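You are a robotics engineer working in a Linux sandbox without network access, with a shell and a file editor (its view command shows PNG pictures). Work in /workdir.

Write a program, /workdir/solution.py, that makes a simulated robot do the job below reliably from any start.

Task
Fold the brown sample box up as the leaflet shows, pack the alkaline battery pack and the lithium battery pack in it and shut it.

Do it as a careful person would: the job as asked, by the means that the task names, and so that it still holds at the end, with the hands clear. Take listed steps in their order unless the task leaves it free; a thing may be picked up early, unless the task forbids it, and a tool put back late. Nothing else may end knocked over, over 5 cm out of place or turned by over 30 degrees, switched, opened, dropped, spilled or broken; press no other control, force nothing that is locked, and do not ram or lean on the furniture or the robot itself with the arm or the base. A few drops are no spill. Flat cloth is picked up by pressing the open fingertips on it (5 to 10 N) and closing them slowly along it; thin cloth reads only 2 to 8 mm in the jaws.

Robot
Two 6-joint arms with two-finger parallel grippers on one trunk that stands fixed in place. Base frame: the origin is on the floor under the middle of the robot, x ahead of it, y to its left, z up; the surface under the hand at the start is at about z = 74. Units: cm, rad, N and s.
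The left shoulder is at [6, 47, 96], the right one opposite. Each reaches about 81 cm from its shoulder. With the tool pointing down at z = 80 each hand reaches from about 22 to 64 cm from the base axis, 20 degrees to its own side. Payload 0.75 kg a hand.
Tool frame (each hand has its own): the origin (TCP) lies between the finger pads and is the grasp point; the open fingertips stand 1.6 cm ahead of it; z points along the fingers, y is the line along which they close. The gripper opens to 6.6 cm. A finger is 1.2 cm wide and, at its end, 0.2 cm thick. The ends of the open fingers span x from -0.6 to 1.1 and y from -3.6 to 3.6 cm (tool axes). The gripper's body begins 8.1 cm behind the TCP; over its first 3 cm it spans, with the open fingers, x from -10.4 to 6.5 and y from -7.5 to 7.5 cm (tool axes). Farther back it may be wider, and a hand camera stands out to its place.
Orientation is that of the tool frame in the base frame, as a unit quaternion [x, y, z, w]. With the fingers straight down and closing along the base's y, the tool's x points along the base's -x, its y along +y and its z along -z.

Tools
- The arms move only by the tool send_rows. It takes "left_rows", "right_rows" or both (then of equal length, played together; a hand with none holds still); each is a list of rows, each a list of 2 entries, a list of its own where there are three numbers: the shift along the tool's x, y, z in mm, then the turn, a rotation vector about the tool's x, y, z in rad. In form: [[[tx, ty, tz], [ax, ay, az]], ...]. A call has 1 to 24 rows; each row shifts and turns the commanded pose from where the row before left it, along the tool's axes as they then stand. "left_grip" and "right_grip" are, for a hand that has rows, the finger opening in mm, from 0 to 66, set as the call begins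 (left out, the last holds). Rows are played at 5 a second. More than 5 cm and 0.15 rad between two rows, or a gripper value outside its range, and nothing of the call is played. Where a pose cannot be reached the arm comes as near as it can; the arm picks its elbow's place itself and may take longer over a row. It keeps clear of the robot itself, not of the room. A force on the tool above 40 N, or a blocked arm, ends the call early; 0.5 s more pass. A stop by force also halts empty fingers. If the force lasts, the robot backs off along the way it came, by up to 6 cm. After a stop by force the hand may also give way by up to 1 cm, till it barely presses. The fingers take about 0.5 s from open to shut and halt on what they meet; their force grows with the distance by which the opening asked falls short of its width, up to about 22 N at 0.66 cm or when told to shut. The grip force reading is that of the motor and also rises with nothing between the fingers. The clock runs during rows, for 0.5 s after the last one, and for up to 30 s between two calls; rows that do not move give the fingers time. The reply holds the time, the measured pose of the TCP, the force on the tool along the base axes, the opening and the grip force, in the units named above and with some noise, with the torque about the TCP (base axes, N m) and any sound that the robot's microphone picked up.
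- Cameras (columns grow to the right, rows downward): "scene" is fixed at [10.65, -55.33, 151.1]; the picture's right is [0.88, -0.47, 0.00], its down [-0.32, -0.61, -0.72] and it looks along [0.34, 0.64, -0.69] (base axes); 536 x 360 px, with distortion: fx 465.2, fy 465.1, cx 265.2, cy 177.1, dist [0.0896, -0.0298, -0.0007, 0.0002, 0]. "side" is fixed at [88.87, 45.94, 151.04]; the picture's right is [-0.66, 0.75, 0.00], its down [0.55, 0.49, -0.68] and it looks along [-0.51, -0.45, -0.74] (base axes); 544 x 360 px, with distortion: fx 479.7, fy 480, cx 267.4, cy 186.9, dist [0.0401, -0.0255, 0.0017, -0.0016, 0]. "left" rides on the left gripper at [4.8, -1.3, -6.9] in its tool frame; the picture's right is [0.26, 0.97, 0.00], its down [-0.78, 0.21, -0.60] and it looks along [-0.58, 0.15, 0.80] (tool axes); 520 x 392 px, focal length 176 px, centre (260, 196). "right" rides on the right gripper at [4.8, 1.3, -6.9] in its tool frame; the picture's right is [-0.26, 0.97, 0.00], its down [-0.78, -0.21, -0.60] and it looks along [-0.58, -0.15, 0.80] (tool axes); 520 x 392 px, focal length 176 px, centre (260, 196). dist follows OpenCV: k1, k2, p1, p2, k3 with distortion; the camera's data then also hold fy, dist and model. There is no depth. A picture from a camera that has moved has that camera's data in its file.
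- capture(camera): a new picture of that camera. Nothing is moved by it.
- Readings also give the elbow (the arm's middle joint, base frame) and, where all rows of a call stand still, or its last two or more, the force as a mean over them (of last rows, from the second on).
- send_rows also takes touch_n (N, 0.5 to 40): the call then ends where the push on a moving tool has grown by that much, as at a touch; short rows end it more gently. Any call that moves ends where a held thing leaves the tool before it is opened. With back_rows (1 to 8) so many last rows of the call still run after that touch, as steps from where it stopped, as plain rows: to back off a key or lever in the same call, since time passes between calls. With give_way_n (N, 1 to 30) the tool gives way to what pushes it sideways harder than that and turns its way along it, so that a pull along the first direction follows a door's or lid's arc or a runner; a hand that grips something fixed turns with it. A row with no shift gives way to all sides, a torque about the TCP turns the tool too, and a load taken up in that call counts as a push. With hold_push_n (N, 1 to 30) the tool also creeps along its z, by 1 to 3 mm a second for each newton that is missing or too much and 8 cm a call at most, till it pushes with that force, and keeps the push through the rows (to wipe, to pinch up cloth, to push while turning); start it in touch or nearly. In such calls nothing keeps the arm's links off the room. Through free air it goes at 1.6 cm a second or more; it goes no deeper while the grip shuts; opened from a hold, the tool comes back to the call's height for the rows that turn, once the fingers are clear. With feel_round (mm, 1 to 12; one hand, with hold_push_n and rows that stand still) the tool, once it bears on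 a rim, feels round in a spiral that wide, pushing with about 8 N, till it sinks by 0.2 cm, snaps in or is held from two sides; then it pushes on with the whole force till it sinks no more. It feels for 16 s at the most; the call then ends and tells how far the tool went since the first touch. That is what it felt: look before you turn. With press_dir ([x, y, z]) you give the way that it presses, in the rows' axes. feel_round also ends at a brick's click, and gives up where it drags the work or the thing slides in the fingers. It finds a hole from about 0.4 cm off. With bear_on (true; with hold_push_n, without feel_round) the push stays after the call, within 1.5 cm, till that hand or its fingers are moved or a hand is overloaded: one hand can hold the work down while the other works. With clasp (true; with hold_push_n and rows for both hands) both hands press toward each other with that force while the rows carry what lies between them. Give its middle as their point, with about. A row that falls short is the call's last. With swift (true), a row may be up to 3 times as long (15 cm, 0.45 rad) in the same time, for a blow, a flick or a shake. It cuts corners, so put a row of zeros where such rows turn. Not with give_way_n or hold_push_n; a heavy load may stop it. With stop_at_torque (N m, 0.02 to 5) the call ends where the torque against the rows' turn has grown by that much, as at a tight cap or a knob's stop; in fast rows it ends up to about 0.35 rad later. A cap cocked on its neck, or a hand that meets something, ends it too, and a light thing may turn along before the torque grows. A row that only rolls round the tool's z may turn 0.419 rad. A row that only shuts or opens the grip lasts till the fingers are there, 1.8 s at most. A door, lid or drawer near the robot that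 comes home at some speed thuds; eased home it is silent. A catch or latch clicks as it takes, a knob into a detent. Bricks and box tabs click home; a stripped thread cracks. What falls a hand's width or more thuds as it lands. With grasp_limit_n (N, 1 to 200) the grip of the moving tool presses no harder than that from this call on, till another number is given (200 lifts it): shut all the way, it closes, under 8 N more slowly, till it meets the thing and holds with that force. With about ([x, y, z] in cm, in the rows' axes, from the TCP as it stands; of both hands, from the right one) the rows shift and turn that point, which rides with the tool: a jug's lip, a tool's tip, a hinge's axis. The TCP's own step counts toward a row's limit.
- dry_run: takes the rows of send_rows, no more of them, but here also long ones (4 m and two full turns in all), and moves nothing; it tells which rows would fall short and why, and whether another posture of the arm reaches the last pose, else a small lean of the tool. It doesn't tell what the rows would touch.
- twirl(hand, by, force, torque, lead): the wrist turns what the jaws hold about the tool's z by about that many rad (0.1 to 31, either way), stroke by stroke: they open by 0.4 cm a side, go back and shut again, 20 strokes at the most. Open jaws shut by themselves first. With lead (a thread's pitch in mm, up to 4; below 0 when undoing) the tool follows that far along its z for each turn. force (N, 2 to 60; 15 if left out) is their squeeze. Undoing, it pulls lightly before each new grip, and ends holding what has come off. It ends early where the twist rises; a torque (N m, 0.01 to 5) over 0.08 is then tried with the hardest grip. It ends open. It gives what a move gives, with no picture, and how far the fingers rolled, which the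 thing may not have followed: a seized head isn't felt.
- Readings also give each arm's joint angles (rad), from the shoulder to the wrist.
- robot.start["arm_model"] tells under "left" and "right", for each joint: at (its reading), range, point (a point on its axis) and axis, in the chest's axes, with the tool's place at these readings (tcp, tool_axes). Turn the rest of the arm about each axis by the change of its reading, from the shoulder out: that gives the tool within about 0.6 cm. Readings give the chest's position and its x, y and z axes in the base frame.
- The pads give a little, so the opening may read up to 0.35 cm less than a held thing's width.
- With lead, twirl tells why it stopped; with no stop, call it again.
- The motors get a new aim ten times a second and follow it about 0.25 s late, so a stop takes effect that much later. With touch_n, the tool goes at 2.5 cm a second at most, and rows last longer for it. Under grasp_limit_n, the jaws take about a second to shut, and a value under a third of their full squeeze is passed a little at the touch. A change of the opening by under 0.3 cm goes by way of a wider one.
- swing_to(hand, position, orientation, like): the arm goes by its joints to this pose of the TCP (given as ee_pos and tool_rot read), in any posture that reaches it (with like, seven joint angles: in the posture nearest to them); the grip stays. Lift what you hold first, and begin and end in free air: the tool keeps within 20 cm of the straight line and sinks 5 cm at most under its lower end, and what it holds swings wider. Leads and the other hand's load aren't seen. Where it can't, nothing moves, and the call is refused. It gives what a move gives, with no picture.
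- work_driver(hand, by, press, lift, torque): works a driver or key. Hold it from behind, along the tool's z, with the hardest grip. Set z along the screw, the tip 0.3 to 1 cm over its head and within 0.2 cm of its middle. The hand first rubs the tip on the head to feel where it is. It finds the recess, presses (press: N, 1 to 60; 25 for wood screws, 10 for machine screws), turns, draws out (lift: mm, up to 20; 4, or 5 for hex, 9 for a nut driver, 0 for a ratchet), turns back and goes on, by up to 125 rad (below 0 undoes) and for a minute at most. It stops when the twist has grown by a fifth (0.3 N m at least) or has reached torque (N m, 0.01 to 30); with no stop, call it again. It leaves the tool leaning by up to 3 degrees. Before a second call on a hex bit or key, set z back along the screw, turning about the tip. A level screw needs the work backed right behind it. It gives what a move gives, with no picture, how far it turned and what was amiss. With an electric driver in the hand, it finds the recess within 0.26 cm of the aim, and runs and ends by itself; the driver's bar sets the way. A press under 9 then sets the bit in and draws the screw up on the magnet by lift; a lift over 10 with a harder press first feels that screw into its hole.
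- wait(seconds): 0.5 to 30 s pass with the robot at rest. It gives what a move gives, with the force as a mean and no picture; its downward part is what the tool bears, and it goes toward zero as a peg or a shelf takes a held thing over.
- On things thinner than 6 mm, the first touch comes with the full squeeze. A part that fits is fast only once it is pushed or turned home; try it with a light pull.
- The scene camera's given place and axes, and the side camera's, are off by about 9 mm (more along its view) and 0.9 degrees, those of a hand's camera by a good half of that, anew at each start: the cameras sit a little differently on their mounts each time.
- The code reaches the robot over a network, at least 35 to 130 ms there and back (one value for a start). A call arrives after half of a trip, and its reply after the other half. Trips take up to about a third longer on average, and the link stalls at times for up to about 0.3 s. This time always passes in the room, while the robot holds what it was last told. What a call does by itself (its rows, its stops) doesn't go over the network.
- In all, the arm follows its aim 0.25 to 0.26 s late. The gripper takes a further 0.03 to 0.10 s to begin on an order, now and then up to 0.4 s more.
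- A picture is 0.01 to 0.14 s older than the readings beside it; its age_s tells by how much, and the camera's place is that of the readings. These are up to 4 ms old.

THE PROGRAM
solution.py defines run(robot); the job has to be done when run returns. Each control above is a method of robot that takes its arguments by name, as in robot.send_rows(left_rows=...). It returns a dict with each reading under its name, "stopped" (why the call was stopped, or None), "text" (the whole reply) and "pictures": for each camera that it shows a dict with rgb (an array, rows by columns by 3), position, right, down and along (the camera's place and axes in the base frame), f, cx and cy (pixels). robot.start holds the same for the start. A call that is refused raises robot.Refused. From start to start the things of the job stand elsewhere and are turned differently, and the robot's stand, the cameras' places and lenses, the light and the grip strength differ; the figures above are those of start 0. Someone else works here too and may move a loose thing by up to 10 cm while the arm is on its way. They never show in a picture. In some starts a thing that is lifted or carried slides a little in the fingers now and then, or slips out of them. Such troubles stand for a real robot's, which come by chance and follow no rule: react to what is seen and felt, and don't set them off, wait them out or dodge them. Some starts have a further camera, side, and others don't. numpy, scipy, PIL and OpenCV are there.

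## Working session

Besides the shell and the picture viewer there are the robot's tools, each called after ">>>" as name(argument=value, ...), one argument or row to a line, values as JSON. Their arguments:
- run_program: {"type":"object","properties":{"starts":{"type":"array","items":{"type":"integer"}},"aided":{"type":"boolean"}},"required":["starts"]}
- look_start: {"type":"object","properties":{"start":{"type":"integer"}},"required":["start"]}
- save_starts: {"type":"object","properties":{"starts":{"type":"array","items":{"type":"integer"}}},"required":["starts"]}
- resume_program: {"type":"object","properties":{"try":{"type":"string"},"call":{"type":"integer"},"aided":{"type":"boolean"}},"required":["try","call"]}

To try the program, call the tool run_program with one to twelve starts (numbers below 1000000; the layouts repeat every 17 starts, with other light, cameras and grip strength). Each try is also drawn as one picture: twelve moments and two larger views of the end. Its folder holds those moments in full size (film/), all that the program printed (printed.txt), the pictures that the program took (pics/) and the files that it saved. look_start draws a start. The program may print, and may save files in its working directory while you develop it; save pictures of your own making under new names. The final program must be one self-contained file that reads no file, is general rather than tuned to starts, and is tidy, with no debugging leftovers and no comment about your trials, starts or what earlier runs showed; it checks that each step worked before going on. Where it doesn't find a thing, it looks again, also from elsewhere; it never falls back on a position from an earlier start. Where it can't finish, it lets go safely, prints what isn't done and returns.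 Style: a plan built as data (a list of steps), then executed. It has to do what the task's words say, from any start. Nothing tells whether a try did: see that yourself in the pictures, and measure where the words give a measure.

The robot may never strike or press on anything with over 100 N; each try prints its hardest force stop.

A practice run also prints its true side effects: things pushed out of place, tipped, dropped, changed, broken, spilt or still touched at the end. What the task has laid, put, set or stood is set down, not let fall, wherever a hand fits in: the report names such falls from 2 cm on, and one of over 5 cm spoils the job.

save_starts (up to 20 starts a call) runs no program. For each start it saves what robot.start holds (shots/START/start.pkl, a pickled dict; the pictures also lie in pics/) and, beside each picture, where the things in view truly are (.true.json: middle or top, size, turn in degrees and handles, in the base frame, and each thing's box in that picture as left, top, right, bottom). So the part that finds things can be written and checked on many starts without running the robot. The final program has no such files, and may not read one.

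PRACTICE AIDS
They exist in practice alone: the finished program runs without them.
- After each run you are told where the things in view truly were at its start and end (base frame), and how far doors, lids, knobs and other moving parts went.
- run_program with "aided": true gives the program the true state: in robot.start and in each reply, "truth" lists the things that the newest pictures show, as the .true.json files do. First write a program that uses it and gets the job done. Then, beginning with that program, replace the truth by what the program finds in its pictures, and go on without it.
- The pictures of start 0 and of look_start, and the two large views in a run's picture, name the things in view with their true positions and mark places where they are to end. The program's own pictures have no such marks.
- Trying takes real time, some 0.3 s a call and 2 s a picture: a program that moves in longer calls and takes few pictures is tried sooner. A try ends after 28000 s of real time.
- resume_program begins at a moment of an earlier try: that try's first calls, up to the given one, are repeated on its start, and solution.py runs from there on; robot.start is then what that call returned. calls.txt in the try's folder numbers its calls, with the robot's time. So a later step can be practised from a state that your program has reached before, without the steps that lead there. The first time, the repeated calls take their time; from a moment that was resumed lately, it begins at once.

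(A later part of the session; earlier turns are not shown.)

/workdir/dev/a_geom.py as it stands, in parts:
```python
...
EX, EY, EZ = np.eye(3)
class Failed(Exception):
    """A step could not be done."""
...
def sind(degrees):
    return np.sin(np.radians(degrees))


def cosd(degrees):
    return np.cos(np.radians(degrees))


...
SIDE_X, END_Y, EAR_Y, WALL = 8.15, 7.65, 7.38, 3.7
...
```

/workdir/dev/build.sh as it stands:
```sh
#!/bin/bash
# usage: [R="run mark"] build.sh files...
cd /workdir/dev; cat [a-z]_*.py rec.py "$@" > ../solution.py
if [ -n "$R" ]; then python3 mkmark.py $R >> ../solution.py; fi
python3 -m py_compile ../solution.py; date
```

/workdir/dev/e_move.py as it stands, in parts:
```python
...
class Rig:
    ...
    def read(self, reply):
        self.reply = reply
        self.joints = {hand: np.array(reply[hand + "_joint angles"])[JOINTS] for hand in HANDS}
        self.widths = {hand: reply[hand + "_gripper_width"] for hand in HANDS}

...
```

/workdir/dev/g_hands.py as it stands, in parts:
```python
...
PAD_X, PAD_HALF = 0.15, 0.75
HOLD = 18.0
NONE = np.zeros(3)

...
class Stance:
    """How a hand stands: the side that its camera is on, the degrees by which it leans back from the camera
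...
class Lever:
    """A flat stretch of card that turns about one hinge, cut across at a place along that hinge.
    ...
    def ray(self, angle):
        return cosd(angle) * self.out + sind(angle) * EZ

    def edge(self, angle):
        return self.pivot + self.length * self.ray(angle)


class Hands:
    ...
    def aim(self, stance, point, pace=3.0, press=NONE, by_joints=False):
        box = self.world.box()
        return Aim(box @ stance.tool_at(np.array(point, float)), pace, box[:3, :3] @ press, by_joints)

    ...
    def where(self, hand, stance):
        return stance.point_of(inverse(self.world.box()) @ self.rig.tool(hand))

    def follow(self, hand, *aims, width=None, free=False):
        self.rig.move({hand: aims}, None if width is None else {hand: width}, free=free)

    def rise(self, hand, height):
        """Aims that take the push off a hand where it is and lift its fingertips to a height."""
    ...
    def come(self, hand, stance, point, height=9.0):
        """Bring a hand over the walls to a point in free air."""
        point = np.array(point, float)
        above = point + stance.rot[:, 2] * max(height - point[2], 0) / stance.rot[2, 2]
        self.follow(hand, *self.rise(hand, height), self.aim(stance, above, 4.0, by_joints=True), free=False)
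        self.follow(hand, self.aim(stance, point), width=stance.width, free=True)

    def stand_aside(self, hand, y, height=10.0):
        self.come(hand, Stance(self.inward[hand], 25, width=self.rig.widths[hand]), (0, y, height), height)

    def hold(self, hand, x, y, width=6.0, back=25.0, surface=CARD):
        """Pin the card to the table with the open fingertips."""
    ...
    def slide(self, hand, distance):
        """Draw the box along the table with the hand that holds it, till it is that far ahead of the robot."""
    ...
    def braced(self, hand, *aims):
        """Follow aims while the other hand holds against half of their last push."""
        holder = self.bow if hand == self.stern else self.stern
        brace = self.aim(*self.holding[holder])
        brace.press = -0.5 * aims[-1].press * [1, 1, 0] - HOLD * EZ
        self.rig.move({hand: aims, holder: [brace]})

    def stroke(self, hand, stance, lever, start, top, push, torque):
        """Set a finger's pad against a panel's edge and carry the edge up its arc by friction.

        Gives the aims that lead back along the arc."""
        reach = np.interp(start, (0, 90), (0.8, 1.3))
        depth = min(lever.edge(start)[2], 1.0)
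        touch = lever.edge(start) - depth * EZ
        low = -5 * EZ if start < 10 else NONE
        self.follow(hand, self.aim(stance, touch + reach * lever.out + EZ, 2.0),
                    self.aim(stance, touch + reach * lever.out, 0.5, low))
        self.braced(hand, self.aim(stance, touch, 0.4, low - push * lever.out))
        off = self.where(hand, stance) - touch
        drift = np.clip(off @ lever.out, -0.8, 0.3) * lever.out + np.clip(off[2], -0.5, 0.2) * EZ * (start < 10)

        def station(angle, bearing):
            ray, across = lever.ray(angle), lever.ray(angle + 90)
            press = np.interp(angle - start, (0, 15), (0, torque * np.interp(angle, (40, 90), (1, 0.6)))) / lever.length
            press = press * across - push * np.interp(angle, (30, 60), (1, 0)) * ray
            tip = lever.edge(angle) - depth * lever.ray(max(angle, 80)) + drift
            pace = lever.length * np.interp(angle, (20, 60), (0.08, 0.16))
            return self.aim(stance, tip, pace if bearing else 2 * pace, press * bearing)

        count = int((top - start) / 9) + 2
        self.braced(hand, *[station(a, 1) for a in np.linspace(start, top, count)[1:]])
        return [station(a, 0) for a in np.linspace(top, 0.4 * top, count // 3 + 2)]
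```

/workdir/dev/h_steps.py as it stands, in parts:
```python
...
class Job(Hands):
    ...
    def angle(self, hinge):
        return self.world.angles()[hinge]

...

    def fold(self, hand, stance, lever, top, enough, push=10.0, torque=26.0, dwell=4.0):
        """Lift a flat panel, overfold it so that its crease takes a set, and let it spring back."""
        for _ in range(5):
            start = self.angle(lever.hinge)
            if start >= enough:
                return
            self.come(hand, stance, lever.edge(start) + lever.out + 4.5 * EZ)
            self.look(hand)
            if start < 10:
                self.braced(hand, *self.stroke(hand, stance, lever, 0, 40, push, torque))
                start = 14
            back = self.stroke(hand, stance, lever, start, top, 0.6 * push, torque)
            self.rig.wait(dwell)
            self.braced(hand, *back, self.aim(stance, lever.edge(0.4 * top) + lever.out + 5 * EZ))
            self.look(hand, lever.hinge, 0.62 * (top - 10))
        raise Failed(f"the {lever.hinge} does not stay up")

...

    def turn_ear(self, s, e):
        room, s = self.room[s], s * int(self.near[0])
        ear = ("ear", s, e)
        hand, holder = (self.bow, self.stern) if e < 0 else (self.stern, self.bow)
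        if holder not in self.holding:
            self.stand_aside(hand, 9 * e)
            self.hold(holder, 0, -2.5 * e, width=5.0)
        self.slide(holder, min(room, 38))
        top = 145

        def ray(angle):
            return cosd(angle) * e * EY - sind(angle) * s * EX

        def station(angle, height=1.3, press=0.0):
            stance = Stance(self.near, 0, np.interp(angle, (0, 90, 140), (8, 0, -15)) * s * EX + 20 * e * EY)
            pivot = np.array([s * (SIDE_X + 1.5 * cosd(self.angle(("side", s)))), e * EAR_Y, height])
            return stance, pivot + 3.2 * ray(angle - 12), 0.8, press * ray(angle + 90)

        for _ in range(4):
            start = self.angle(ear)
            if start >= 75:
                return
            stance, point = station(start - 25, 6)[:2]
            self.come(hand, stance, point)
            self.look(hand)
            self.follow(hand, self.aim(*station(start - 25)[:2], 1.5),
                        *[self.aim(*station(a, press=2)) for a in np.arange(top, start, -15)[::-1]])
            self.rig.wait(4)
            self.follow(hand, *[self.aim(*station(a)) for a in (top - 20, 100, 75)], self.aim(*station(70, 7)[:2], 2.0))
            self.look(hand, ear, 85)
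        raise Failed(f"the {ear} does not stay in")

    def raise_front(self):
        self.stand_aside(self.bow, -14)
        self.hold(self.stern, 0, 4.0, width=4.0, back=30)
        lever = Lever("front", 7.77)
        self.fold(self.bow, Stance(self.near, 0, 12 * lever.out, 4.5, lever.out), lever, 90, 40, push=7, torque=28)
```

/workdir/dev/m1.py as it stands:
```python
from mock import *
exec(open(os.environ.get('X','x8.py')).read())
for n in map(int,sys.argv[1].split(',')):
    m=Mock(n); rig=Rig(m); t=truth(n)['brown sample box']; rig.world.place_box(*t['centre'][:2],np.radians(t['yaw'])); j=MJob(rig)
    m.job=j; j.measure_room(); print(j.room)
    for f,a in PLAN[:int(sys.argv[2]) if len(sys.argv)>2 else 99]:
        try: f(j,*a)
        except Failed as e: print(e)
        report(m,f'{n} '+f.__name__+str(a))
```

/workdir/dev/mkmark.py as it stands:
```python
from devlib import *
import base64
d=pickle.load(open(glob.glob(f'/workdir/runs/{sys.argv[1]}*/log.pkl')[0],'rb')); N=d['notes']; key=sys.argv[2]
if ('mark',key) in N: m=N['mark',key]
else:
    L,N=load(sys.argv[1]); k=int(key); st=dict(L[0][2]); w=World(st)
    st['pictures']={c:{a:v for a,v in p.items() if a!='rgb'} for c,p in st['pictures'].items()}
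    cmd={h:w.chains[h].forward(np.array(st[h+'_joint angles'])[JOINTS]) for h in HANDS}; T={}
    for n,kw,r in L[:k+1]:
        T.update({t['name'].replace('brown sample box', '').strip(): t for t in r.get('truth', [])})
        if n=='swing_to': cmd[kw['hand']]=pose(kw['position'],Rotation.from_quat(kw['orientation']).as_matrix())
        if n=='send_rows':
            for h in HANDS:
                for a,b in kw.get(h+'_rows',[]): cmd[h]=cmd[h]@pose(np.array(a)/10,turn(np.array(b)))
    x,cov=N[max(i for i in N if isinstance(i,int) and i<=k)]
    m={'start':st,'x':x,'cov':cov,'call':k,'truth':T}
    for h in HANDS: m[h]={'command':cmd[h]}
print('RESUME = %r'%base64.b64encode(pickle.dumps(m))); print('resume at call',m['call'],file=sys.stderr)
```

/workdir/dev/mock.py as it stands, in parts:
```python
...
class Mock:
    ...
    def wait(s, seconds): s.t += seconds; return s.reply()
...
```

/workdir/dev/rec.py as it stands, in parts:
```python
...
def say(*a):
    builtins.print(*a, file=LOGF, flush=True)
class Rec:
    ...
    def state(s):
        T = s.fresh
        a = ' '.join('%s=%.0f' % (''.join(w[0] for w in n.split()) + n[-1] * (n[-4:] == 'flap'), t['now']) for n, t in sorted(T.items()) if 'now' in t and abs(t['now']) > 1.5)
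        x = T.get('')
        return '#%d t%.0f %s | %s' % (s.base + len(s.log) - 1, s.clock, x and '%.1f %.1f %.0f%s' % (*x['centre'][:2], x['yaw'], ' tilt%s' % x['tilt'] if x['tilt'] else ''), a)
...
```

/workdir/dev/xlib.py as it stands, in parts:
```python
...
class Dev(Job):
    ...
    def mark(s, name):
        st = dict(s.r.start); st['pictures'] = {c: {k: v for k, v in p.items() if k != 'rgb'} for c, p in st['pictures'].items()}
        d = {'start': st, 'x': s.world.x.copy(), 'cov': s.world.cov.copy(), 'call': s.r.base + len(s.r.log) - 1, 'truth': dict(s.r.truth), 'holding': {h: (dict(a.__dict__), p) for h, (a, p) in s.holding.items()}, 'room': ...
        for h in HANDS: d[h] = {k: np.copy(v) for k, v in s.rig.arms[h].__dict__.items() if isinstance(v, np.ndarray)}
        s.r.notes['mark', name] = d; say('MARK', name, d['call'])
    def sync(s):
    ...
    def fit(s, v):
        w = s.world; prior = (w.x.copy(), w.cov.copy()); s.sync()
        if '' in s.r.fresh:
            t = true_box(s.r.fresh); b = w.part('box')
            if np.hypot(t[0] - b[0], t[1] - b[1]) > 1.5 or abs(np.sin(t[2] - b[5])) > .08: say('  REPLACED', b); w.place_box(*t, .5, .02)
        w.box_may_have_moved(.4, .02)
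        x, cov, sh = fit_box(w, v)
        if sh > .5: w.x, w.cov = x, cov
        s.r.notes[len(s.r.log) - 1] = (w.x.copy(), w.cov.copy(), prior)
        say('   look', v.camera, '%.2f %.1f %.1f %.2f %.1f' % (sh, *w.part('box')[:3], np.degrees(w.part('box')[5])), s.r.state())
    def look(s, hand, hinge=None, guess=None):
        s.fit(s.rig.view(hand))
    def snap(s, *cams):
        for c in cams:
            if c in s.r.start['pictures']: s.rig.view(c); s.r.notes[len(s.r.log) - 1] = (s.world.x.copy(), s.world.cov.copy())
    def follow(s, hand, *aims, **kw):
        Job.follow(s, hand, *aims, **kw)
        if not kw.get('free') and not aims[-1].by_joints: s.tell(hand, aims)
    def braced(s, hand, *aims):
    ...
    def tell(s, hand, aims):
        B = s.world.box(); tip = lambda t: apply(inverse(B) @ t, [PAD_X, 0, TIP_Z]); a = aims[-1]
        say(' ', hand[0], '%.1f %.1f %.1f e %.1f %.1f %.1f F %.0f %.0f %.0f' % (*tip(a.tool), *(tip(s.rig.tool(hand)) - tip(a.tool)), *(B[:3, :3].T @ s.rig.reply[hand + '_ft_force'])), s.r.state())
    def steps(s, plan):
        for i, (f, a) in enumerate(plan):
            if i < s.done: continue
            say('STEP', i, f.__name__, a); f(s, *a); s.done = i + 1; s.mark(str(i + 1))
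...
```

```bash
cd /workdir; cat runs/020*/log.txt
```

```text
   look right 0.90 37.9 2.1 -0.02 181.8 #14 t22 37.7 2.1 -178 | 
  r 9.1 0.0 0.6 e -0.0 0.0 -0.1 F -0 1 19 #15 t25 37.7 2.2 -178 | 
   look left 0.93 38.0 1.8 -0.02 180.8 #18 t28 37.7 2.2 -178 | 
  l -10.2 0.0 0.7 e 0.0 0.0 0.1 F 10 -10 11 #19 t30 37.7 2.2 -178 | 
  l -9.4 -0.0 0.7 e 0.5 -0.3 0.2 F -27 10 0 #20 t31 37.4 2.0 -177 | 
  l -4.3 0.0 14.1 e 0.4 -0.4 -0.1 F -20 8 5 #21 t35 35.3 2.0 -177 tilt40 | bw=12 fw=3 ls=5 l=5 rlw=3 rs=40
  l -10.7 -0.0 8.0 e -0.1 -0.2 -0.5 F 15 -12 1 #24 t40 37.3 2.1 -177 tilt7 | fw=2 rlw=2 rs=7
  r 9.4 2.3 9.0 e 0.0 0.0 -0.5 F -5 -9 -5 #25 t42 37.4 2.1 -177 | rs=14
   look right 1.00 37.8 1.9 -0.03 182.7 #26 t42 37.4 2.1 -177 | rs=14
   look right 0.94 37.6 2.2 -0.01 183.0 #32 t54 37.4 2.1 -177 | rs=14
  r -9.1 0.0 0.6 e -0.2 -0.0 -0.0 F -14 -13 17 #33 t56 37.4 2.1 -177 | rs=14
   look left 0.98 37.7 1.9 -0.03 183.3 #37 t67 37.3 2.1 -177 | rs=14
  l 10.2 -0.0 0.7 e 0.1 0.2 0.2 F 1 -9 14 #38 t69 37.3 2.1 -177 | rs=14
  l 9.4 0.0 0.7 e 0.2 0.3 0.2 F 18 -11 13 #39 t70 36.9 1.4 -177 | rs=14
  l 4.3 0.0 14.1 e -0.9 -0.4 -0.7 F 5 2 -5 #40 t74 39.0 1.6 -178 tilt38 | bw=10 fw=2 llw=3 ls=37 l=4 rs=36
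  l 10.7 -0.0 8.0 e 0.2 -0.2 -0.5 F -5 9 -6 #43 t79 37.4 1.6 -178 tilt11 | bw=2 fw=2 llw=2 ls=12 rs=20
  r -9.1 2.5 9.0 e 0.1 0.2 -0.5 F -14 -12 -3 #44 t81 37.3 1.6 -178 | ls=13 rs=20
   look right 0.95 37.7 1.7 -0.02 182.0 #45 t81 37.3 1.6 -178 | ls=13 rs=20
   look right 0.88 37.7 1.5 -0.03 181.7 #51 t95 37.3 1.6 -178 | ls=13 rs=20
  r -0.0 2.5 0.6 e 0.1 0.0 -0.0 F -1 -1 21 #52 t98 37.4 1.8 -178 | ls=13 rs=20
   look left 0.95 37.8 1.6 -0.03 181.9 #55 t104 37.4 1.8 -178 | ls=13 rs=20
  l -0.0 -14.0 0.3 e 0.2 0.0 0.1 F 9 -8 14 #56 t106 37.4 1.8 -178 | ls=13 rs=20
  l 0.0 -13.2 0.3 e 0.1 0.2 0.1 F 14 -28 16 #57 t107 37.4 1.8 -178 | ls=13 rs=20
  l 0.0 -11.2 5.4 e 0.2 0.9 -0.2 F -2 -2 -7 #58 t110 37.6 1.8 -178 | fw=20 iw=18 ls=13 rs=19 wt=34
  l 0.0 -12.7 2.6 e 0.0 0.1 0.1 F -1 2 5 #59 t112 37.6 1.8 -178 | fw=4 iw=6 ls=13 rs=19 wt=13
   look left 0.97 38.1 1.7 -0.03 182.2 #60 t112 37.6 1.8 -178 | fw=4 iw=6 ls=13 rs=19 wt=13
```

```bash
cd /workdir/dev; python3 - <<'EOF'
s=open('g_hands.py').read()
i=s.index('    def stroke(')
s=s[:i]+'''    def stroke(self, hand, stance, lever, start, top, pushes, dwell):
        """Set a finger's pad against a panel's edge, carry the edge up its arc, hold it there and let it back.

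        pushes tells, as (angle, N), how hard the pad bears on the edge; at first only friction lifts it."""
        def push(angle):
            return np.interp(angle, *zip(*pushes))

        self.come(hand, stance, lever.edge(start) + lever.out + 4.5 * EZ)
        self.look(hand)
        reach = np.interp(start, (0, 90), (0.8, 1.3))
        depth = min(lever.edge(start)[2], 1.2)
        touch = lever.edge(start) - depth * EZ
        low = -4 * EZ if depth < 0.6 else NONE
        self.follow(hand, self.aim(stance, touch + reach * lever.out + EZ, 2.0),
                    self.aim(stance, touch + reach * lever.out, 0.5, low))
        self.braced(hand, self.aim(stance, touch, 0.4, low - push(start) * lever.out))

        def station(angle, bearing):
            across = np.interp(angle - start, (0, 15), (0, CREASE_TORQUE * np.interp(angle, (40, 90), (1, 0.6))))
            press = across / lever.length * lever.ray(angle + 90) - push(angle) * lever.ray(angle)
            tip = lever.edge(angle) - min(depth, lever.length / 4) * lever.ray(max(angle, 80))
            pace = lever.length * np.interp(angle - start, (2, 8, 60), (0.03, 0.08, 0.16))
            return self.aim(stance, tip, pace if bearing else 2 * pace, press * bearing)

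        count = int((top - start) / 8) + 2
        self.braced(hand, *[station(a, 1) for a in np.linspace(start + 2, top, count)])
        self.rig.wait(dwell)
        rest = 0.35 * (top - 10)
        self.braced(hand, *[station(a, 0) for a in np.linspace(top - 5, rest, count // 3 + 2)],
                    self.aim(stance, lever.edge(rest) + 1.5 * lever.out), self.aim(stance, lever.edge(rest) + 1.5 * lever.out + 4 * EZ))
'''
s=s.replace("HOLD = 18.0\n","HOLD, CREASE_TORQUE = 18.0, 27.0\n")
open('g_hands.py','w').write(s)
s=open('h_steps.py').read()
i=s.index('    def fold('); j=s.index('    def turn_ear')
s=s[:i]+'''    def loosen_side(self, s):
        """Pin a side and tilt the rest of the blank up from it: with that leverage friction is enough."""
        side = ("side", s * int(self.near[0]))
        lever = Lever(side, -20.05)
        for push in (10, 13, 8, 13, None):
            if self.angle(side) >= 12:
                return
            if push is None:
                raise Failed(f"the {side} does not come off the table")
            self.stand_aside(self.bow, -14)
            self.hold(self.stern, 9.1 * side[1], 0, width=0)
            self.stroke(self.bow, Stance(-EY, -28, 7 * lever.out, 5.0, lever.out), lever, 0, 48, [(0, push)], 3)
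            self.follow(self.stern, *self.rise(self.stern, 9))
            self.look(self.stern, side, 20)

    def fold(self, hand, stance, lever, top, enough, pushes):
        """Overfold a panel so that its crease takes a set, and let it spring back."""
        for extra in (0, 5, 10, 10, None):
            start = self.angle(lever.hinge)
            if start >= enough:
                return
            if extra is None:
                raise Failed(f"the {lever.hinge} does not stay up")
            self.stroke(hand, stance, lever, start, top + extra, pushes, 5)
            self.look(hand, lever.hinge, 0.62 * (top + extra - 10))

    def raise_side(self, s):
        self.hold(self.stern, 0, 2.5, width=4.5)
        self.slide(self.stern, self.room[s])
        lever = Lever(("side", s * int(self.near[0])), 3.75, -3.2)
        self.fold(self.bow, Stance(-EY, -25, 10 * lever.out, 4.5, lever.out), lever, 148, 78, [(30, 9), (60, 0)])

'''+s[j:]
i=s.index('    def raise_front')
s=s[:i]+'''    def raise_front(self):
        self.stand_aside(self.bow, -14)
        self.hold(self.stern, 0, 4.0, width=4.0, back=30)
        lever = Lever("front", 7.77)
        self.stroke(self.bow, Stance(self.near, 0, 10 * lever.out, 4.5, lever.out), lever, 0, 50, [(8, 12), (25, 4)], 3)
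        self.look(self.bow, "front", 20)
'''
open('h_steps.py','w').write(s)
EOF
cat > x8.py <<'EOF'
PLAN = [(Job.centre_blank, ()), (Job.loosen_side, (1,)), (Job.loosen_side, (-1,)), (Job.raise_side, (-1,)), (Job.raise_side, (1,))] + [(Job.turn_ear, a) for a in ((1, -1), (-1, -1), (-1, 1), (1, 1))] + [(Job.raise_front, ())]
def run2(s):
    s.steps(PLAN); s.snap('scene', 'side')
EOF
python3 m1.py 6,16;  R="017 1" ./build.sh xlib.py x8.py
```

```text
{1: np.float64(41.5), -1: 38}
6 centre_blank() t=12 hands:4.4
6 loosen_side(1,) t=49 llim:9.2([ 38.  61.  52.  31.  58. -65.]#13) hands:5.4
6 loosen_side(-1,) t=86 lwrist:12.3 rlim:8.3([ 44.  62.  50.  22.  53. 123.]#24) lplate:1.2 hands:5.4
6 raise_side(-1,) t=113 llim:10.7([ 36.  59.  54.  29.  62. -65.]#39) hands:0.8(f2-cam#37)
6 raise_side(1,) t=137 lwrist:12.6 hands:2.9 rbox:0.9(f3-('side', -1)#45)
6 turn_ear(1, -1) t=157 lwrist:11.9 hands:3.2 rbox:0.9(f3-('side', 1)#54)
6 turn_ear(-1, -1) t=173 hands:2.4(rail-cam#62)
6 turn_ear(-1, 1) t=201 hands:2.4(cam-rail#72)
6 turn_ear(1, 1) t=216 hands:3.2
6 raise_front() t=245 hands:8.7 rbox:1.0(f3-('ear', 1, 1)#84)
{1: np.float64(38.0), -1: np.float64(32.793795804787734)}
16 centre_blank() t=13 hands:11.7
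16 loosen_side(1,) t=51 rplate:-0.8 hands:5.4
16 loosen_side(-1,) t=88 lwrist:7.4 lplate:-1.8 hands:5.4
16 raise_side(-1,) t=114 lplate:1.0 hands:0.6(f1-cam#37)
16 raise_side(1,) t=138 lwrist:9.3 lplate:0.6 hands:3.4 rbox:0.7(f3-('side', -1)#45)
16 turn_ear(1, -1) t=155 lwrist:11.9 hands:3.2
16 turn_ear(-1, -1) t=174 hands:2.4(rail-cam#62) rbox:0.7(f3-('side', 1)#59)
16 turn_ear(-1, 1) t=202 hands:2.4(cam-rail#72)
16 turn_ear(1, 1) t=220 hands:3.2 lbox:0.8(f3-('side', -1)#75)
16 raise_front() t=249 hands:8.7 rbox:1.0(f3-('ear', 1, 1)#85)
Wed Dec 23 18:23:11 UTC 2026resume at call 11
```

```bash
cd /workdir/dev; python3 - <<'EOF'
s=open('h_steps.py').read()
s=s.replace("""    def raise_side(self, s):
""","""    def raise_side(self, s):
        self.stand_aside(self.bow, -14)
""")
open('h_steps.py','w').write(s)
s=open('xlib.py').read()
s=s.replace("say('   look', v.camera,","if sh < .8 or VERBOSE: say('   look', v.camera,").replace("if not kw.get('free') and not aims[-1].by_joints: s.tell(hand, aims)","if not kw.get('free') and not aims[-1].by_joints and (VERBOSE or any(a.press.any() for a in aims)): s.tell(hand, aims)")
s=s.replace("s.r.notes['mark', name] = d; say('MARK', name, d['call'])","s.r.notes['mark', name] = d; say('MARK', name, s.r.state())")
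s="VERBOSE = False\n"+s
open('xlib.py','w').write(s)
EOF
R="017 1" ./build.sh xlib.py x8.py
```

```text
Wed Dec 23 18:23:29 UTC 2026resume at call 11
```

>>> resume_program(
  try="017_start6",
  call=11,
  aided=true,
)

```text
start 6: the program ran to its end; ended at 204 s after 80 calls; force stops 1, the hardest at 40 N; side effects: sample box right front ear is still touched; picture: runs/021_start6/film.png
truly, at the start (base frame, cm): brown sample box middle [43.4, -2.2, 74.1], turned -176.0 degrees; alkaline battery pack middle [34.4, 30.0, 74.9], turned 106.0 degrees; brown sample box inside top [43.4, -2.4, 74.3], turned -176.0 degrees; lithium battery pack middle [49.7, 22.7, 74.9], turned 64.0 degrees; brown sample box right side middle [33.4, -2.9, 74.1], turned to 0.0 degrees (shut 90.0, open 0.0); brown sample box right front ear middle [32.7, 6.6, 74.1], turned to 0.0 degrees (shut 90.0, open 0.0); brown sample box right back ear middle [34.1, -12.3, 74.1], turned to 0.0 degrees (shut 90.0, open 0.0); brown sample box front wall middle [42.7, 7.3, 74.1], turned to -0.0 degrees (shut 90.0, open 0.0); brown sample box back wall middle [44.1, -11.7, 74.1], turned to -0.0 degrees (shut 90.0, open 0.0); brown sample box wall top middle [42.6, 9.5, 74.1], turned to 0.0 degrees (shut 90.0, open 0.0); brown sample box inner wall middle [42.4, 11.6, 74.1], turned to 0.0 degrees (shut 90.0, open 0.0); brown sample box left side middle [53.4, -1.5, 74.1], turned to 0.0 degrees (shut 90.0, open 0.0); brown sample box right lid wing middle [35.7, -21.6, 74.1], turned to 0.0 degrees (shut 90.0, open 0.0); yellow t-shirt middle [61.5, 42.0, 75.1], its own corners (two of the hem, then the upper outer ends) [[73.5, 44.4, 75.3], [73.3, 37.8, 74.9], [64.7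, 35.0, 74.9], [64.8, 49.2, 75.1]], the middle of its top edge [74.0, 42.2, 74.8], 27% lying open; brown sample box lid middle [44.8, -20.7, 74.1], turned to -0.0 degrees (shut 90.0, open 0.0); brown sample box left front ear middle [52.7, 8.1, 74.1], turned to 0.0 degrees (shut 90.0, open 0.0)
truly, at the end (base frame, cm): brown sample box middle [41.7, -4.7, 74.2], turned 168.0 degrees; alkaline battery pack middle [34.4, 30.0, 74.9], turned 106.0 degrees; brown sample box inside top [41.7, -4.9, 74.3], turned 168.0 degrees; lithium battery pack middle [49.7, 22.7, 74.9], turned 64.0 degrees; brown sample box right front ear middle [36.2, 6.1, 76.0], turned to 14.8 degrees (shut 90.0, open 0.0); brown sample box right side middle [33.7, -3.1, 76.0], turned to 87.3 degrees (shut 90.0, open 0.0); brown sample box wall top middle [44.1, 6.7, 74.2], turned to 0.3 degrees (shut 90.0, open 0.0); brown sample box inner wall middle [44.6, 8.8, 74.2], turned to 1.4 degrees (shut 90.0, open 0.0); brown sample box front wall middle [43.7, 4.6, 74.2], turned to -0.2 degrees (shut 90.0, open 0.0); brown sample box back wall middle [39.8, -14.1, 74.2], turned to 0.2 degrees (shut 90.0, open 0.0); brown sample box right back ear middle [31.4, -12.2, 76.0], turned to -8.9 degrees (shut 90.0, open 0.0); brown sample box left side middle [50.0, -6.5, 76.0], turned to 79.8 degrees (shut 90.0, open 0.0); brown sample box left back ear middle [48.1, -15.7, 75.9], turned to -1.0 degrees (shut 90.0, open 0.0); brown sample box left front ear middle [52.0, 2.9, 76.0], turned to -0.9 degrees (shut 90.0, open 0.0); brown sample box lid middle [37.9, -22.9, 74.2], turned to -0.2 degrees (shut 90.0, open 0.0); brown sample box right lid wing middle [29.0, -21.3, 74.2], turned to 1.2 degrees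 (shut 90.0, open 0.0)
truly, parts that move: brown sample box right side turns from 90 (shut) to 0 (open) degrees: 0 at the start, 0 to 144.4 on the way, 87.3 at the end; brown sample box right front ear turns from 90 (shut) to 0 (open) degrees: 0 at the start, -23.5 to 26.7 on the way, 14.8 at the end; brown sample box right back ear turns from 90 (shut) to 0 (open) degrees: 0 at the start, -23.5 to 0.6 on the way, -8.9 at the end; brown sample box front wall turns from 90 (shut) to 0 (open) degrees: -0 at the start, -13.9 to 2.2 on the way, -0.2 at the end; brown sample box back wall turns from 90 (shut) to 0 (open) degrees: -0 at the start, -0.1 to 13.9 on the way, 0.2 at the end; brown sample box wall top turns from 90 (shut) to 0 (open) degrees: 0 at the start, 0 to 7.3 on the way, 0.3 at the end; brown sample box inner wall turns from 90 (shut) to 0 (open) degrees: 0 at the start, 0 to 3.9 on the way, 1.4 at the end; brown sample box left side turns from 90 (shut) to 0 (open) degrees: 0 at the start, 0 to 138.2 on the way, 79.8 at the end
on the tool passed its limit at 40 N (the readings are from after the stop); the commanded pose is now the measured one
```

```bash
cd /workdir; cat runs/021*/log.txt | cut -c1-140
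```

```text
STEP 1 loosen_side (1,)
  r 9.1 -0.0 0.6 e 0.1 0.0 -0.1 F -3 -6 19 #18 t33 37.7 2.2 -178 | 
  l -10.2 0.0 0.7 e -0.1 -0.1 0.1 F 20 -19 18 #22 t42 37.7 2.2 -178 | 
  l -9.4 0.0 0.7 e 0.3 -0.5 0.2 F -28 12 -1 #23 t43 37.6 2.2 -178 | 
  l -2.8 0.0 15.6 e 0.0 -0.6 -0.2 F -18 8 5 #24 t46 35.0 2.2 -177 tilt46 | bw=14 ls=6 l=6 rlw=4 rs=45
  l -10.4 0.0 9.4 e -0.1 -0.2 -0.5 F -0 1 -6 #26 t52 37.4 2.2 -177 tilt7 | fw=2 rlw=3 rs=7
MARK 2 #28 t55 37.4 2.2 -177 | rs=15
STEP 2 loosen_side (-1,)
  r -9.1 -0.0 0.6 e -0.2 -0.0 -0.0 F -14 -11 22 #35 t69 37.4 2.3 -177 | rs=15
  l 10.2 -0.0 0.7 e 0.1 -0.1 0.2 F 5 -16 19 #40 t82 37.4 2.2 -177 | rs=15
  l 9.4 -0.0 0.7 e 0.2 0.3 0.2 F 19 -14 16 #41 t83 37.0 1.7 -176 | rs=15
  l 2.8 0.0 15.6 e -0.5 -0.6 -1.3 F 5 1 -5 #42 t86 39.3 1.9 -177 tilt42 | bw=12 fw=2 llw=4 ls=42 l=5 rs=40
  l 10.4 0.0 9.4 e -0.1 -0.0 -0.1 F -1 2 -6 #44 t92 37.4 1.8 -177 tilt13 | bw=3 fw=2 llw=2 ls=14 l=2 rs=22
MARK 3 #46 t94 37.1 1.6 -177 | ls=16 rs=22
STEP 3 raise_side (-1,)
  r -0.0 2.5 0.6 e -0.3 0.0 0.0 F -0 -3 20 #53 t111 37.1 1.7 -177 | ls=16 rs=22
  l -9.5 -3.2 0.7 e 0.6 -0.1 0.3 F -21 9 -2 #58 t121 36.9 1.2 -176 | ls=18 rs=22
  l -3.5 -3.2 2.3 e 0.1 0.0 0.5 F -8 2 10 #60 t127 36.6 1.2 -175 | lbe=-3 lfe=-3 ls=136 rs=22
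  l -9.9 -3.2 7.6 e 0.1 -0.0 -0.5 F 1 0 -6 #62 t136 36.6 1.3 -174 | ls=80 rs=22
MARK 4 #63 t136 36.6 1.3 -174 | ls=80 rs=22
STEP 4 raise_side (1,)
  r -4.3 2.9 0.5 e 0.0 0.0 -0.0 F -2 -5 19 #67 t147 40.6 1.3 -175 | ls=80 rs=22
  l 9.4 -3.2 1.0 e -0.0 0.3 0.3 F 17 -13 7 #73 t160 40.4 0.6 -176 | ls=80 rs=25
  l 3.5 -3.2 2.3 e 0.2 0.1 0.4 F 13 -15 12 #75 t167 40.8 0.8 -178 | ls=80 rbe=-10 rfe=-10 rs=140
  l 9.9 -3.2 7.6 e -0.1 -0.0 -0.2 F -1 -1 -6 #77 t175 40.9 0.8 -177 | ls=80 rbe=-9 rfe=-9 rs=84
MARK 5 #78 t175 40.9 0.8 -177 | ls=80 rbe=-9 rfe=-9 rs=84
STEP 5 turn_ear (1, -1)
  r 3.4 2.4 0.5 e 0.3 0.5 -0.1 F -7 -7 11 #79 t178 37.4 0.3 -176 | ls=80 rbe=-9 rfe=-9 rs=84
  l 6.0 -5.2 1.5 e 0.5 -0.9 -0.2 F 14 -25 11 #84 t190 39.4 -1.6 179 tilt2 | bw=3 fw=-12 iw=4 ls=80 rbe=-9 rfe=24 rs=118 wt=6
  REPLACED [37.87 -0.09 -0.03  0.    0.    3.2 ]
Traceback (most recent call last):
  File "solution.py", line 1075, in run
    try: run2(Dev(robot))
         ~~~~^^^^^^^^^^^^
  File "solution.py", line 1092, in run2
    s.steps(PLAN); s.snap('scene', 'side')
    ~~~~~~~^^^^^^
  File "solution.py", line 1072, in steps
    say('STEP', i, f.__name__, a); f(s, *a); s.done = i + 1; s.mark(str(i + 1))
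                                   ~^^^^^^^
  File "solution.py", line 967, in turn_ear
    self.follow(hand, self.aim(*station(start - 25)[:2], 1.5),
    ~~~~~~~~~~~^^^^^^^^^^^^^^^^^^^^^^^^^^^^^^^^^^^^^^^^^^^^^^^
  File "solution.py", line 1062, in follow
    Job.follow(s, hand, *aims, **kw)
    ~~~~~~~~~~^^^^^^^^^^^^^^^^^^^^^^
  File "solution.py", line 787, in follow
    self.rig.move({hand: aims}, None if width is None else {hand: width}, free=free)
    ~~~~~~~~~~~~~^^^^^^^^^^^^^^^^^^^^^^^^^^^^^^^^^^^^^^^^^^^^^^^^^^^^^^^^^^^^^^^^^^^
  File "solution.py", line 713, in move
    raise Failed(f"a move was stopped: {trouble}")
<run_path>.Failed: a move was stopped: stopped in row 18 (left hand): the force on the tool passed its limit at 40 N (the readings are from 
```

```bash
cd /workdir; ls runs/021_start6 runs/021_start6/film runs/021_start6/pics | head -60; tail -12 runs/021_start6/calls.txt | cut -c1-200
```

```text
runs/021_start6:
calls.txt
film
film.png
log.pkl
log.txt
pics
printed.txt
solution.py

runs/021_start6/film:
00_16s.png
01_30s.png
02_46s.png
03_61s.png
04_74s.png
05_86s.png
06_106s.png
07_126s.png
08_144s.png
09_160s.png
10_182s.png
11_204s.png

runs/021_start6/pics:
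015_right.json
015_right.png
023_right.json
023_right.png
028_left.json
028_left.png
037_right.json
037_right.png
045_right.json
045_right.png
052_left.json
052_left.png
061_right.json
061_right.png
069_right.json
069_right.png
074_left.json
074_left.png
083_left.json
083_left.png
093_left.json
093_left.png
102_left.json
102_left.png
107_left.json
107_left.png
113_left.json
113_left.png
116_left.json
116_left.png
80 182.1 s send_rows
81 183.6 s send_rows
82 183.6 s capture
83 189.4 s send_rows
84 190.2 s send_rows
85 194.7 s wait
86 197.1 s send_rows
87 197.1 s capture
88 199.1 s send_rows
89 199.8 s send_rows
90 199.9 s capture
91 204.3 s send_rows
```

View /workdir/runs/021_start6/film.png

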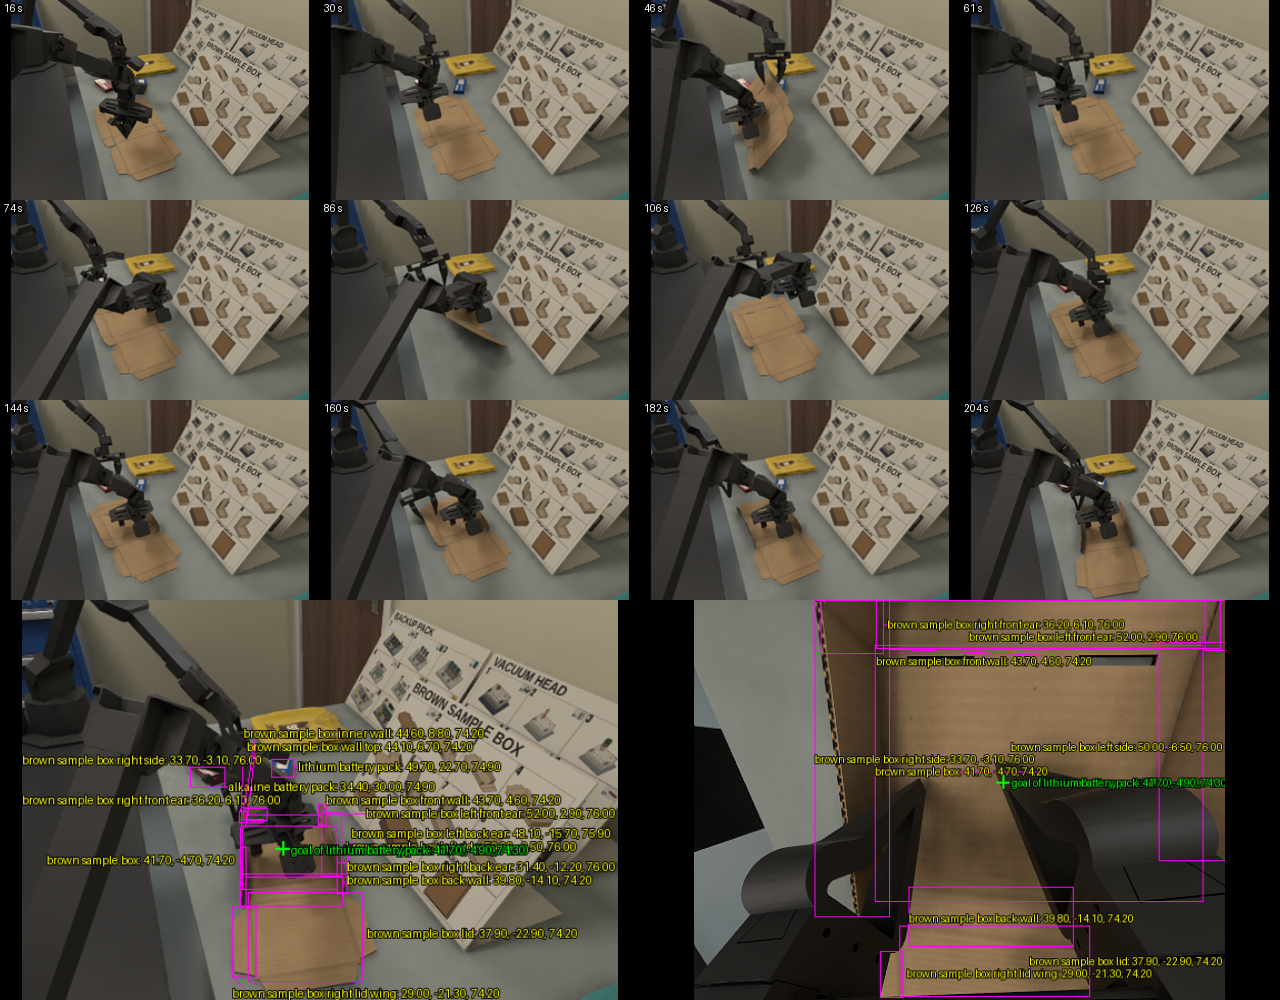

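```bash
cd /workdir/dev; python3 - <<'EOF'
s=open('h_steps.py').read()
i=s.index('    def turn_ear'); j=s.index('    def raise_front')
s=s[:i]+'''    def turn_ear(self, s, e):
        """Push an ear round, low down so that its side does not tip in."""
        room, s = self.room[s], s * int(self.near[0])
        ear = ("ear", s, e)
        hand, holder = (self.bow, self.stern) if e < 0 else (self.stern, self.bow)
        self.stand_aside(hand, 14 * e)
        self.hold(holder, 0, -2.5 * e, width=4.5)
        self.slide(holder, room)
        stance = Stance(e * EY, -25, 7 * s * EX, 4.5, s * EX)

        def ray(angle):
            return cosd(angle) * e * EY - sind(angle) * s * EX

        def tip(angle, height=0.75):
            return np.array([s * (SIDE_X + 0.1), e * EAR_Y, height]) + 3.3 * ray(angle - 4 - 10 * abs(sind(angle)))

        for top in (140, 145, 150, 150, None):
            start = self.angle(ear)
            if start >= 75:
                return
            if top is None:
                raise Failed(f"the {ear} does not stay in")
            self.come(hand, stance, tip(start - 30, 6))
            self.look(hand)
            self.follow(hand, self.aim(stance, tip(start - 30), 1.5),
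                        *[self.aim(stance, tip(a), 0.7, 2 * ray(a + 90)) for a in np.arange(top, start, -15)[::-1]])
            self.rig.wait(5)
            self.follow(hand, *[self.aim(stance, tip(a)) for a in (top - 20, 100, 70)], self.aim(stance, tip(60, 7), 2.0))
            self.look(hand, ear, 85)

'''+s[j:]
s=s.replace("lever, 148, 78,","lever, 144, 75,")
open('h_steps.py','w').write(s)
s=open('g_hands.py').read()
s=s.replace('''        self.come(hand, Stance(self.inward[hand], 25, width=self.rig.widths[hand]), (0, y, height), height)''','''        stance = Stance(self.inward[hand], 25, width=self.rig.widths[hand])
        if abs(y) - np.sign(y) * self.where(hand, stance)[1] > 1.0 or hand in self.holding:
            self.come(hand, stance, (0, y, height), height)''')
open('g_hands.py','w').write(s)
EOF
python3 m1.py 6 | tail -5;  R="021 5" ./build.sh xlib.py x8.py
```

```text
6 turn_ear(1, -1) t=196 hands:4.1 lbox:1.2(f3-('ear', 1, -1)#67)
6 turn_ear(-1, -1) t=227 hands:2.5 lbox:1.2(f3-('ear', -1, -1)#78) rbox:1.0(f3-('side', 1)#73)
6 turn_ear(-1, 1) t=263 hands:2.5 rbox:1.2(f3-('ear', -1, 1)#91)
6 turn_ear(1, 1) t=294 hands:4.1 lbox:1.0(f3-('side', -1)#97) rbox:1.2(f3-('ear', 1, 1)#101)
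6 raise_front() t=325 hands:8.1 rbox:0.9(f3-('ear', 1, 1)#109)
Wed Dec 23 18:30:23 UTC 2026resume at call 78
```

>>> resume_program(
  try="021_start6",
  call=78,
  aided=true,
)

```text
start 6: the program ran to its end; ended at 342 s after 71 calls; force stops 0; side effects: sample box is still touched; picture: runs/022_start6/film.png
truly, at the start (base frame, cm): brown sample box middle [43.4, -2.2, 74.1], turned -176.0 degrees; alkaline battery pack middle [34.4, 30.0, 74.9], turned 106.0 degrees; brown sample box inside top [43.4, -2.4, 74.3], turned -176.0 degrees; lithium battery pack middle [49.7, 22.7, 74.9], turned 64.0 degrees; brown sample box right side middle [33.4, -2.9, 74.1], turned to 0.0 degrees (shut 90.0, open 0.0); brown sample box right front ear middle [32.7, 6.6, 74.1], turned to 0.0 degrees (shut 90.0, open 0.0); brown sample box right back ear middle [34.1, -12.3, 74.1], turned to 0.0 degrees (shut 90.0, open 0.0); brown sample box front wall middle [42.7, 7.3, 74.1], turned to -0.0 degrees (shut 90.0, open 0.0); brown sample box back wall middle [44.1, -11.7, 74.1], turned to -0.0 degrees (shut 90.0, open 0.0); brown sample box wall top middle [42.6, 9.5, 74.1], turned to 0.0 degrees (shut 90.0, open 0.0); brown sample box inner wall middle [42.4, 11.6, 74.1], turned to 0.0 degrees (shut 90.0, open 0.0); brown sample box left side middle [53.4, -1.5, 74.1], turned to 0.0 degrees (shut 90.0, open 0.0); brown sample box right lid wing middle [35.7, -21.6, 74.1], turned to 0.0 degrees (shut 90.0, open 0.0); yellow t-shirt middle [61.5, 42.0, 75.1], its own corners (two of the hem, then the upper outer ends) [[73.5, 44.4, 75.3], [73.3, 37.8, 74.9], [64.7, 35.0, 74.9], [64.8, 49.2, 75.1]], the middle of its top edge [74.0, 42.2,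 74.8], 27% lying open; brown sample box lid middle [44.8, -20.7, 74.1], turned to -0.0 degrees (shut 90.0, open 0.0); brown sample box left front ear middle [52.7, 8.1, 74.1], turned to 0.0 degrees (shut 90.0, open 0.0)
truly, at the end (base frame, cm): brown sample box middle [40.2, -0.3, 74.1], turned -177.0 degrees; alkaline battery pack middle [34.4, 30.0, 74.9], turned 106.0 degrees; brown sample box inside top [40.2, -0.5, 74.3], turned -177.0 degrees; lithium battery pack middle [49.7, 22.7, 74.9], turned 64.0 degrees; brown sample box back wall middle [40.7, -9.9, 74.1], turned to 0.3 degrees (shut 90.0, open 0.0); brown sample box inner wall middle [39.5, 13.2, 76.1], turned to 0.7 degrees (shut 90.0, open 0.0); brown sample box right back ear middle [34.1, -8.1, 76.4], turned to 87.4 degrees (shut 90.0, open 0.0); brown sample box left back ear middle [47.5, -7.6, 76.6], turned to 82.7 degrees (shut 90.0, open 0.0); brown sample box wall top middle [39.6, 11.2, 75.4], turned to 0.5 degrees (shut 90.0, open 0.0); brown sample box front wall middle [39.7, 9.1, 74.7], turned to 17.5 degrees (shut 90.0, open 0.0); brown sample box right side middle [31.6, -0.8, 76.0], turned to 76.1 degrees (shut 90.0, open 0.0); brown sample box left side middle [49.1, 0.1, 75.9], turned to 67.5 degrees (shut 90.0, open 0.0); brown sample box right front ear middle [33.5, 6.7, 76.5], turned to 89.5 degrees (shut 90.0, open 0.0); brown sample box lid middle [41.2, -18.8, 74.2], turned to -0.3 degrees (shut 90.0, open 0.0); brown sample box right lid wing middle [32.1, -19.6, 74.2], turned to 1.1 degrees (shut 90.0, open 0.0); brown sample box left lid wing middle [50.2, -18.6, 74.2], turned to 1.1 degrees (shut 90.0, open 0.0)
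truly, parts that move: brown sample box right side turns from 90 (shut) to 0 (open) degrees: 0 at the start, 0 to 144.4 on the way, 76.1 at the end; brown sample box right front ear turns from 90 (shut) to 0 (open) degrees: 0 at the start, -23.5 to 153.9 on the way, 89.5 at the end; brown sample box right back ear turns from 90 (shut) to 0 (open) degrees: 0 at the start, -23.5 to 150 on the way, 87.4 at the end; brown sample box front wall turns from 90 (shut) to 0 (open) degrees: -0 at the start, -0 to 39.4 on the way, 17.5 at the end; brown sample box back wall turns from 90 (shut) to 0 (open) degrees: -0 at the start, -0.1 to 13.9 on the way, 0.3 at the end; brown sample box wall top turns from 90 (shut) to 0 (open) degrees: 0 at the start, 0 to 10.6 on the way, 0.5 at the end; brown sample box inner wall turns from 90 (shut) to 0 (open) degrees: 0 at the start, -0.1 to 9 on the way, 0.7 at the end; brown sample box left side turns from 90 (shut) to 0 (open) degrees: 0 at the start, 0 to 138.2 on the way, 67.5 at the end
```

```bash
cd /workdir; cat runs/022*/log.txt | cut -c1-150
```

```text
STEP 5 turn_ear (1, -1)
  l 3.5 -5.3 1.3 e 0.5 0.0 -0.1 F 4 -9 4 #86 t200 40.9 0.8 -177 | ls=80 rbe=-9 rfe=154 rs=76
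MARK 6 #89 t207 40.9 0.9 -177 | ls=80 rbe=-9 rfe=90 rs=74
STEP 6 turn_ear (-1, -1)
  r 3.3 2.4 0.5 e 0.2 0.6 -0.0 F -7 -3 12 #93 t218 37.5 0.4 -176 | ls=80 rbe=-9 rfe=90 rs=74
  l -3.5 -5.3 1.3 e -0.3 0.1 0.0 F 9 -10 4 #99 t232 37.5 0.4 -176 | lfe=148 ls=68 rbe=-9 rfe=90 rs=74
MARK 7 #102 t239 37.4 0.4 -176 | lfe=87 ls=68 rbe=-9 rfe=90 rs=74
STEP 7 turn_ear (-1, 1)
  l -0.0 -2.5 0.6 e -0.0 -0.1 -0.0 F -6 6 19 #109 t255 37.4 0.1 -176 | lfe=87 ls=68 rbe=-9 rfe=90 rs=74
   look right 0.79 38.0 0.0 -0.01 183.7 #113 t262 37.3 0.2 -176 | lfe=87 ls=68 rbe=-9 rfe=90 rs=74
  r -3.5 5.3 1.3 e -0.3 -0.0 0.3 F 11 8 2 #115 t269 37.3 0.2 -176 | lbe=141 lfe=87 ls=68 rbe=-9 rfe=90 rs=74
MARK 8 #118 t276 37.3 0.2 -176 | lbe=83 lfe=87 ls=68 rbe=-9 rfe=90 rs=74
STEP 8 turn_ear (1, 1)
  l -3.3 -2.3 0.5 e 0.4 0.0 0.1 F 3 1 19 #122 t287 40.1 0.0 -177 | lbe=83 lfe=87 ls=68 rbe=-9 rfe=90 rs=74
   look right 0.70 40.6 -0.2 -0.00 183.9 #126 t294 40.1 0.0 -177 | lbe=83 lfe=87 ls=68 rbe=-9 rfe=90 rs=74
  r 3.5 5.3 1.3 e 0.2 -0.2 0.0 F 6 7 3 #128 t301 40.1 0.0 -177 | lbe=83 lfe=87 ls=68 rbe=150 rfe=90 rs=77
MARK 9 #131 t309 40.2 0.0 -177 | lbe=83 lfe=87 ls=68 rbe=87 rfe=90 rs=76
STEP 9 raise_front ()
  r 0.0 4.0 0.6 e -0.0 -0.1 -0.0 F -5 -3 19 #138 t324 40.1 0.1 -177 | lbe=83 lfe=87 ls=68 rbe=87 rfe=90 rs=76
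  l -0.0 -14.0 0.4 e 0.0 -0.0 0.1 F 1 -4 12 #142 t332 40.1 0.1 -177 | lbe=83 lfe=87 ls=68 rbe=87 rfe=90 rs=76
  l -0.0 -13.2 0.4 e 0.2 0.4 0.2 F 11 -25 10 #143 t333 40.1 -0.1 -177 | lbe=83 lfe=87 ls=68 rbe=87 rfe=90 rs=76
  l -0.0 -10.4 6.3 e 0.0 0.3 -0.1 F 8 -12 3 #144 t336 40.2 -0.4 -177 | fw=38 iw=9 lbe=83 lfe=87 ls=68 rbe=87 rfe=90 rs=76 wt=11
  l -0.0 -14.5 6.4 e -0.1 -0.1 -0.1 F 1 0 -6 #146 t342 40.2 -0.3 -177 | fw=18 lbe=83 lfe=87 ls=68 rbe=87 rfe=90 rs=76
MARK 10 #147 t342 40.2 -0.3 -177 | fw=18 lbe=83 lfe=87 ls=68 rbe=87 rfe=90 rs=76
```

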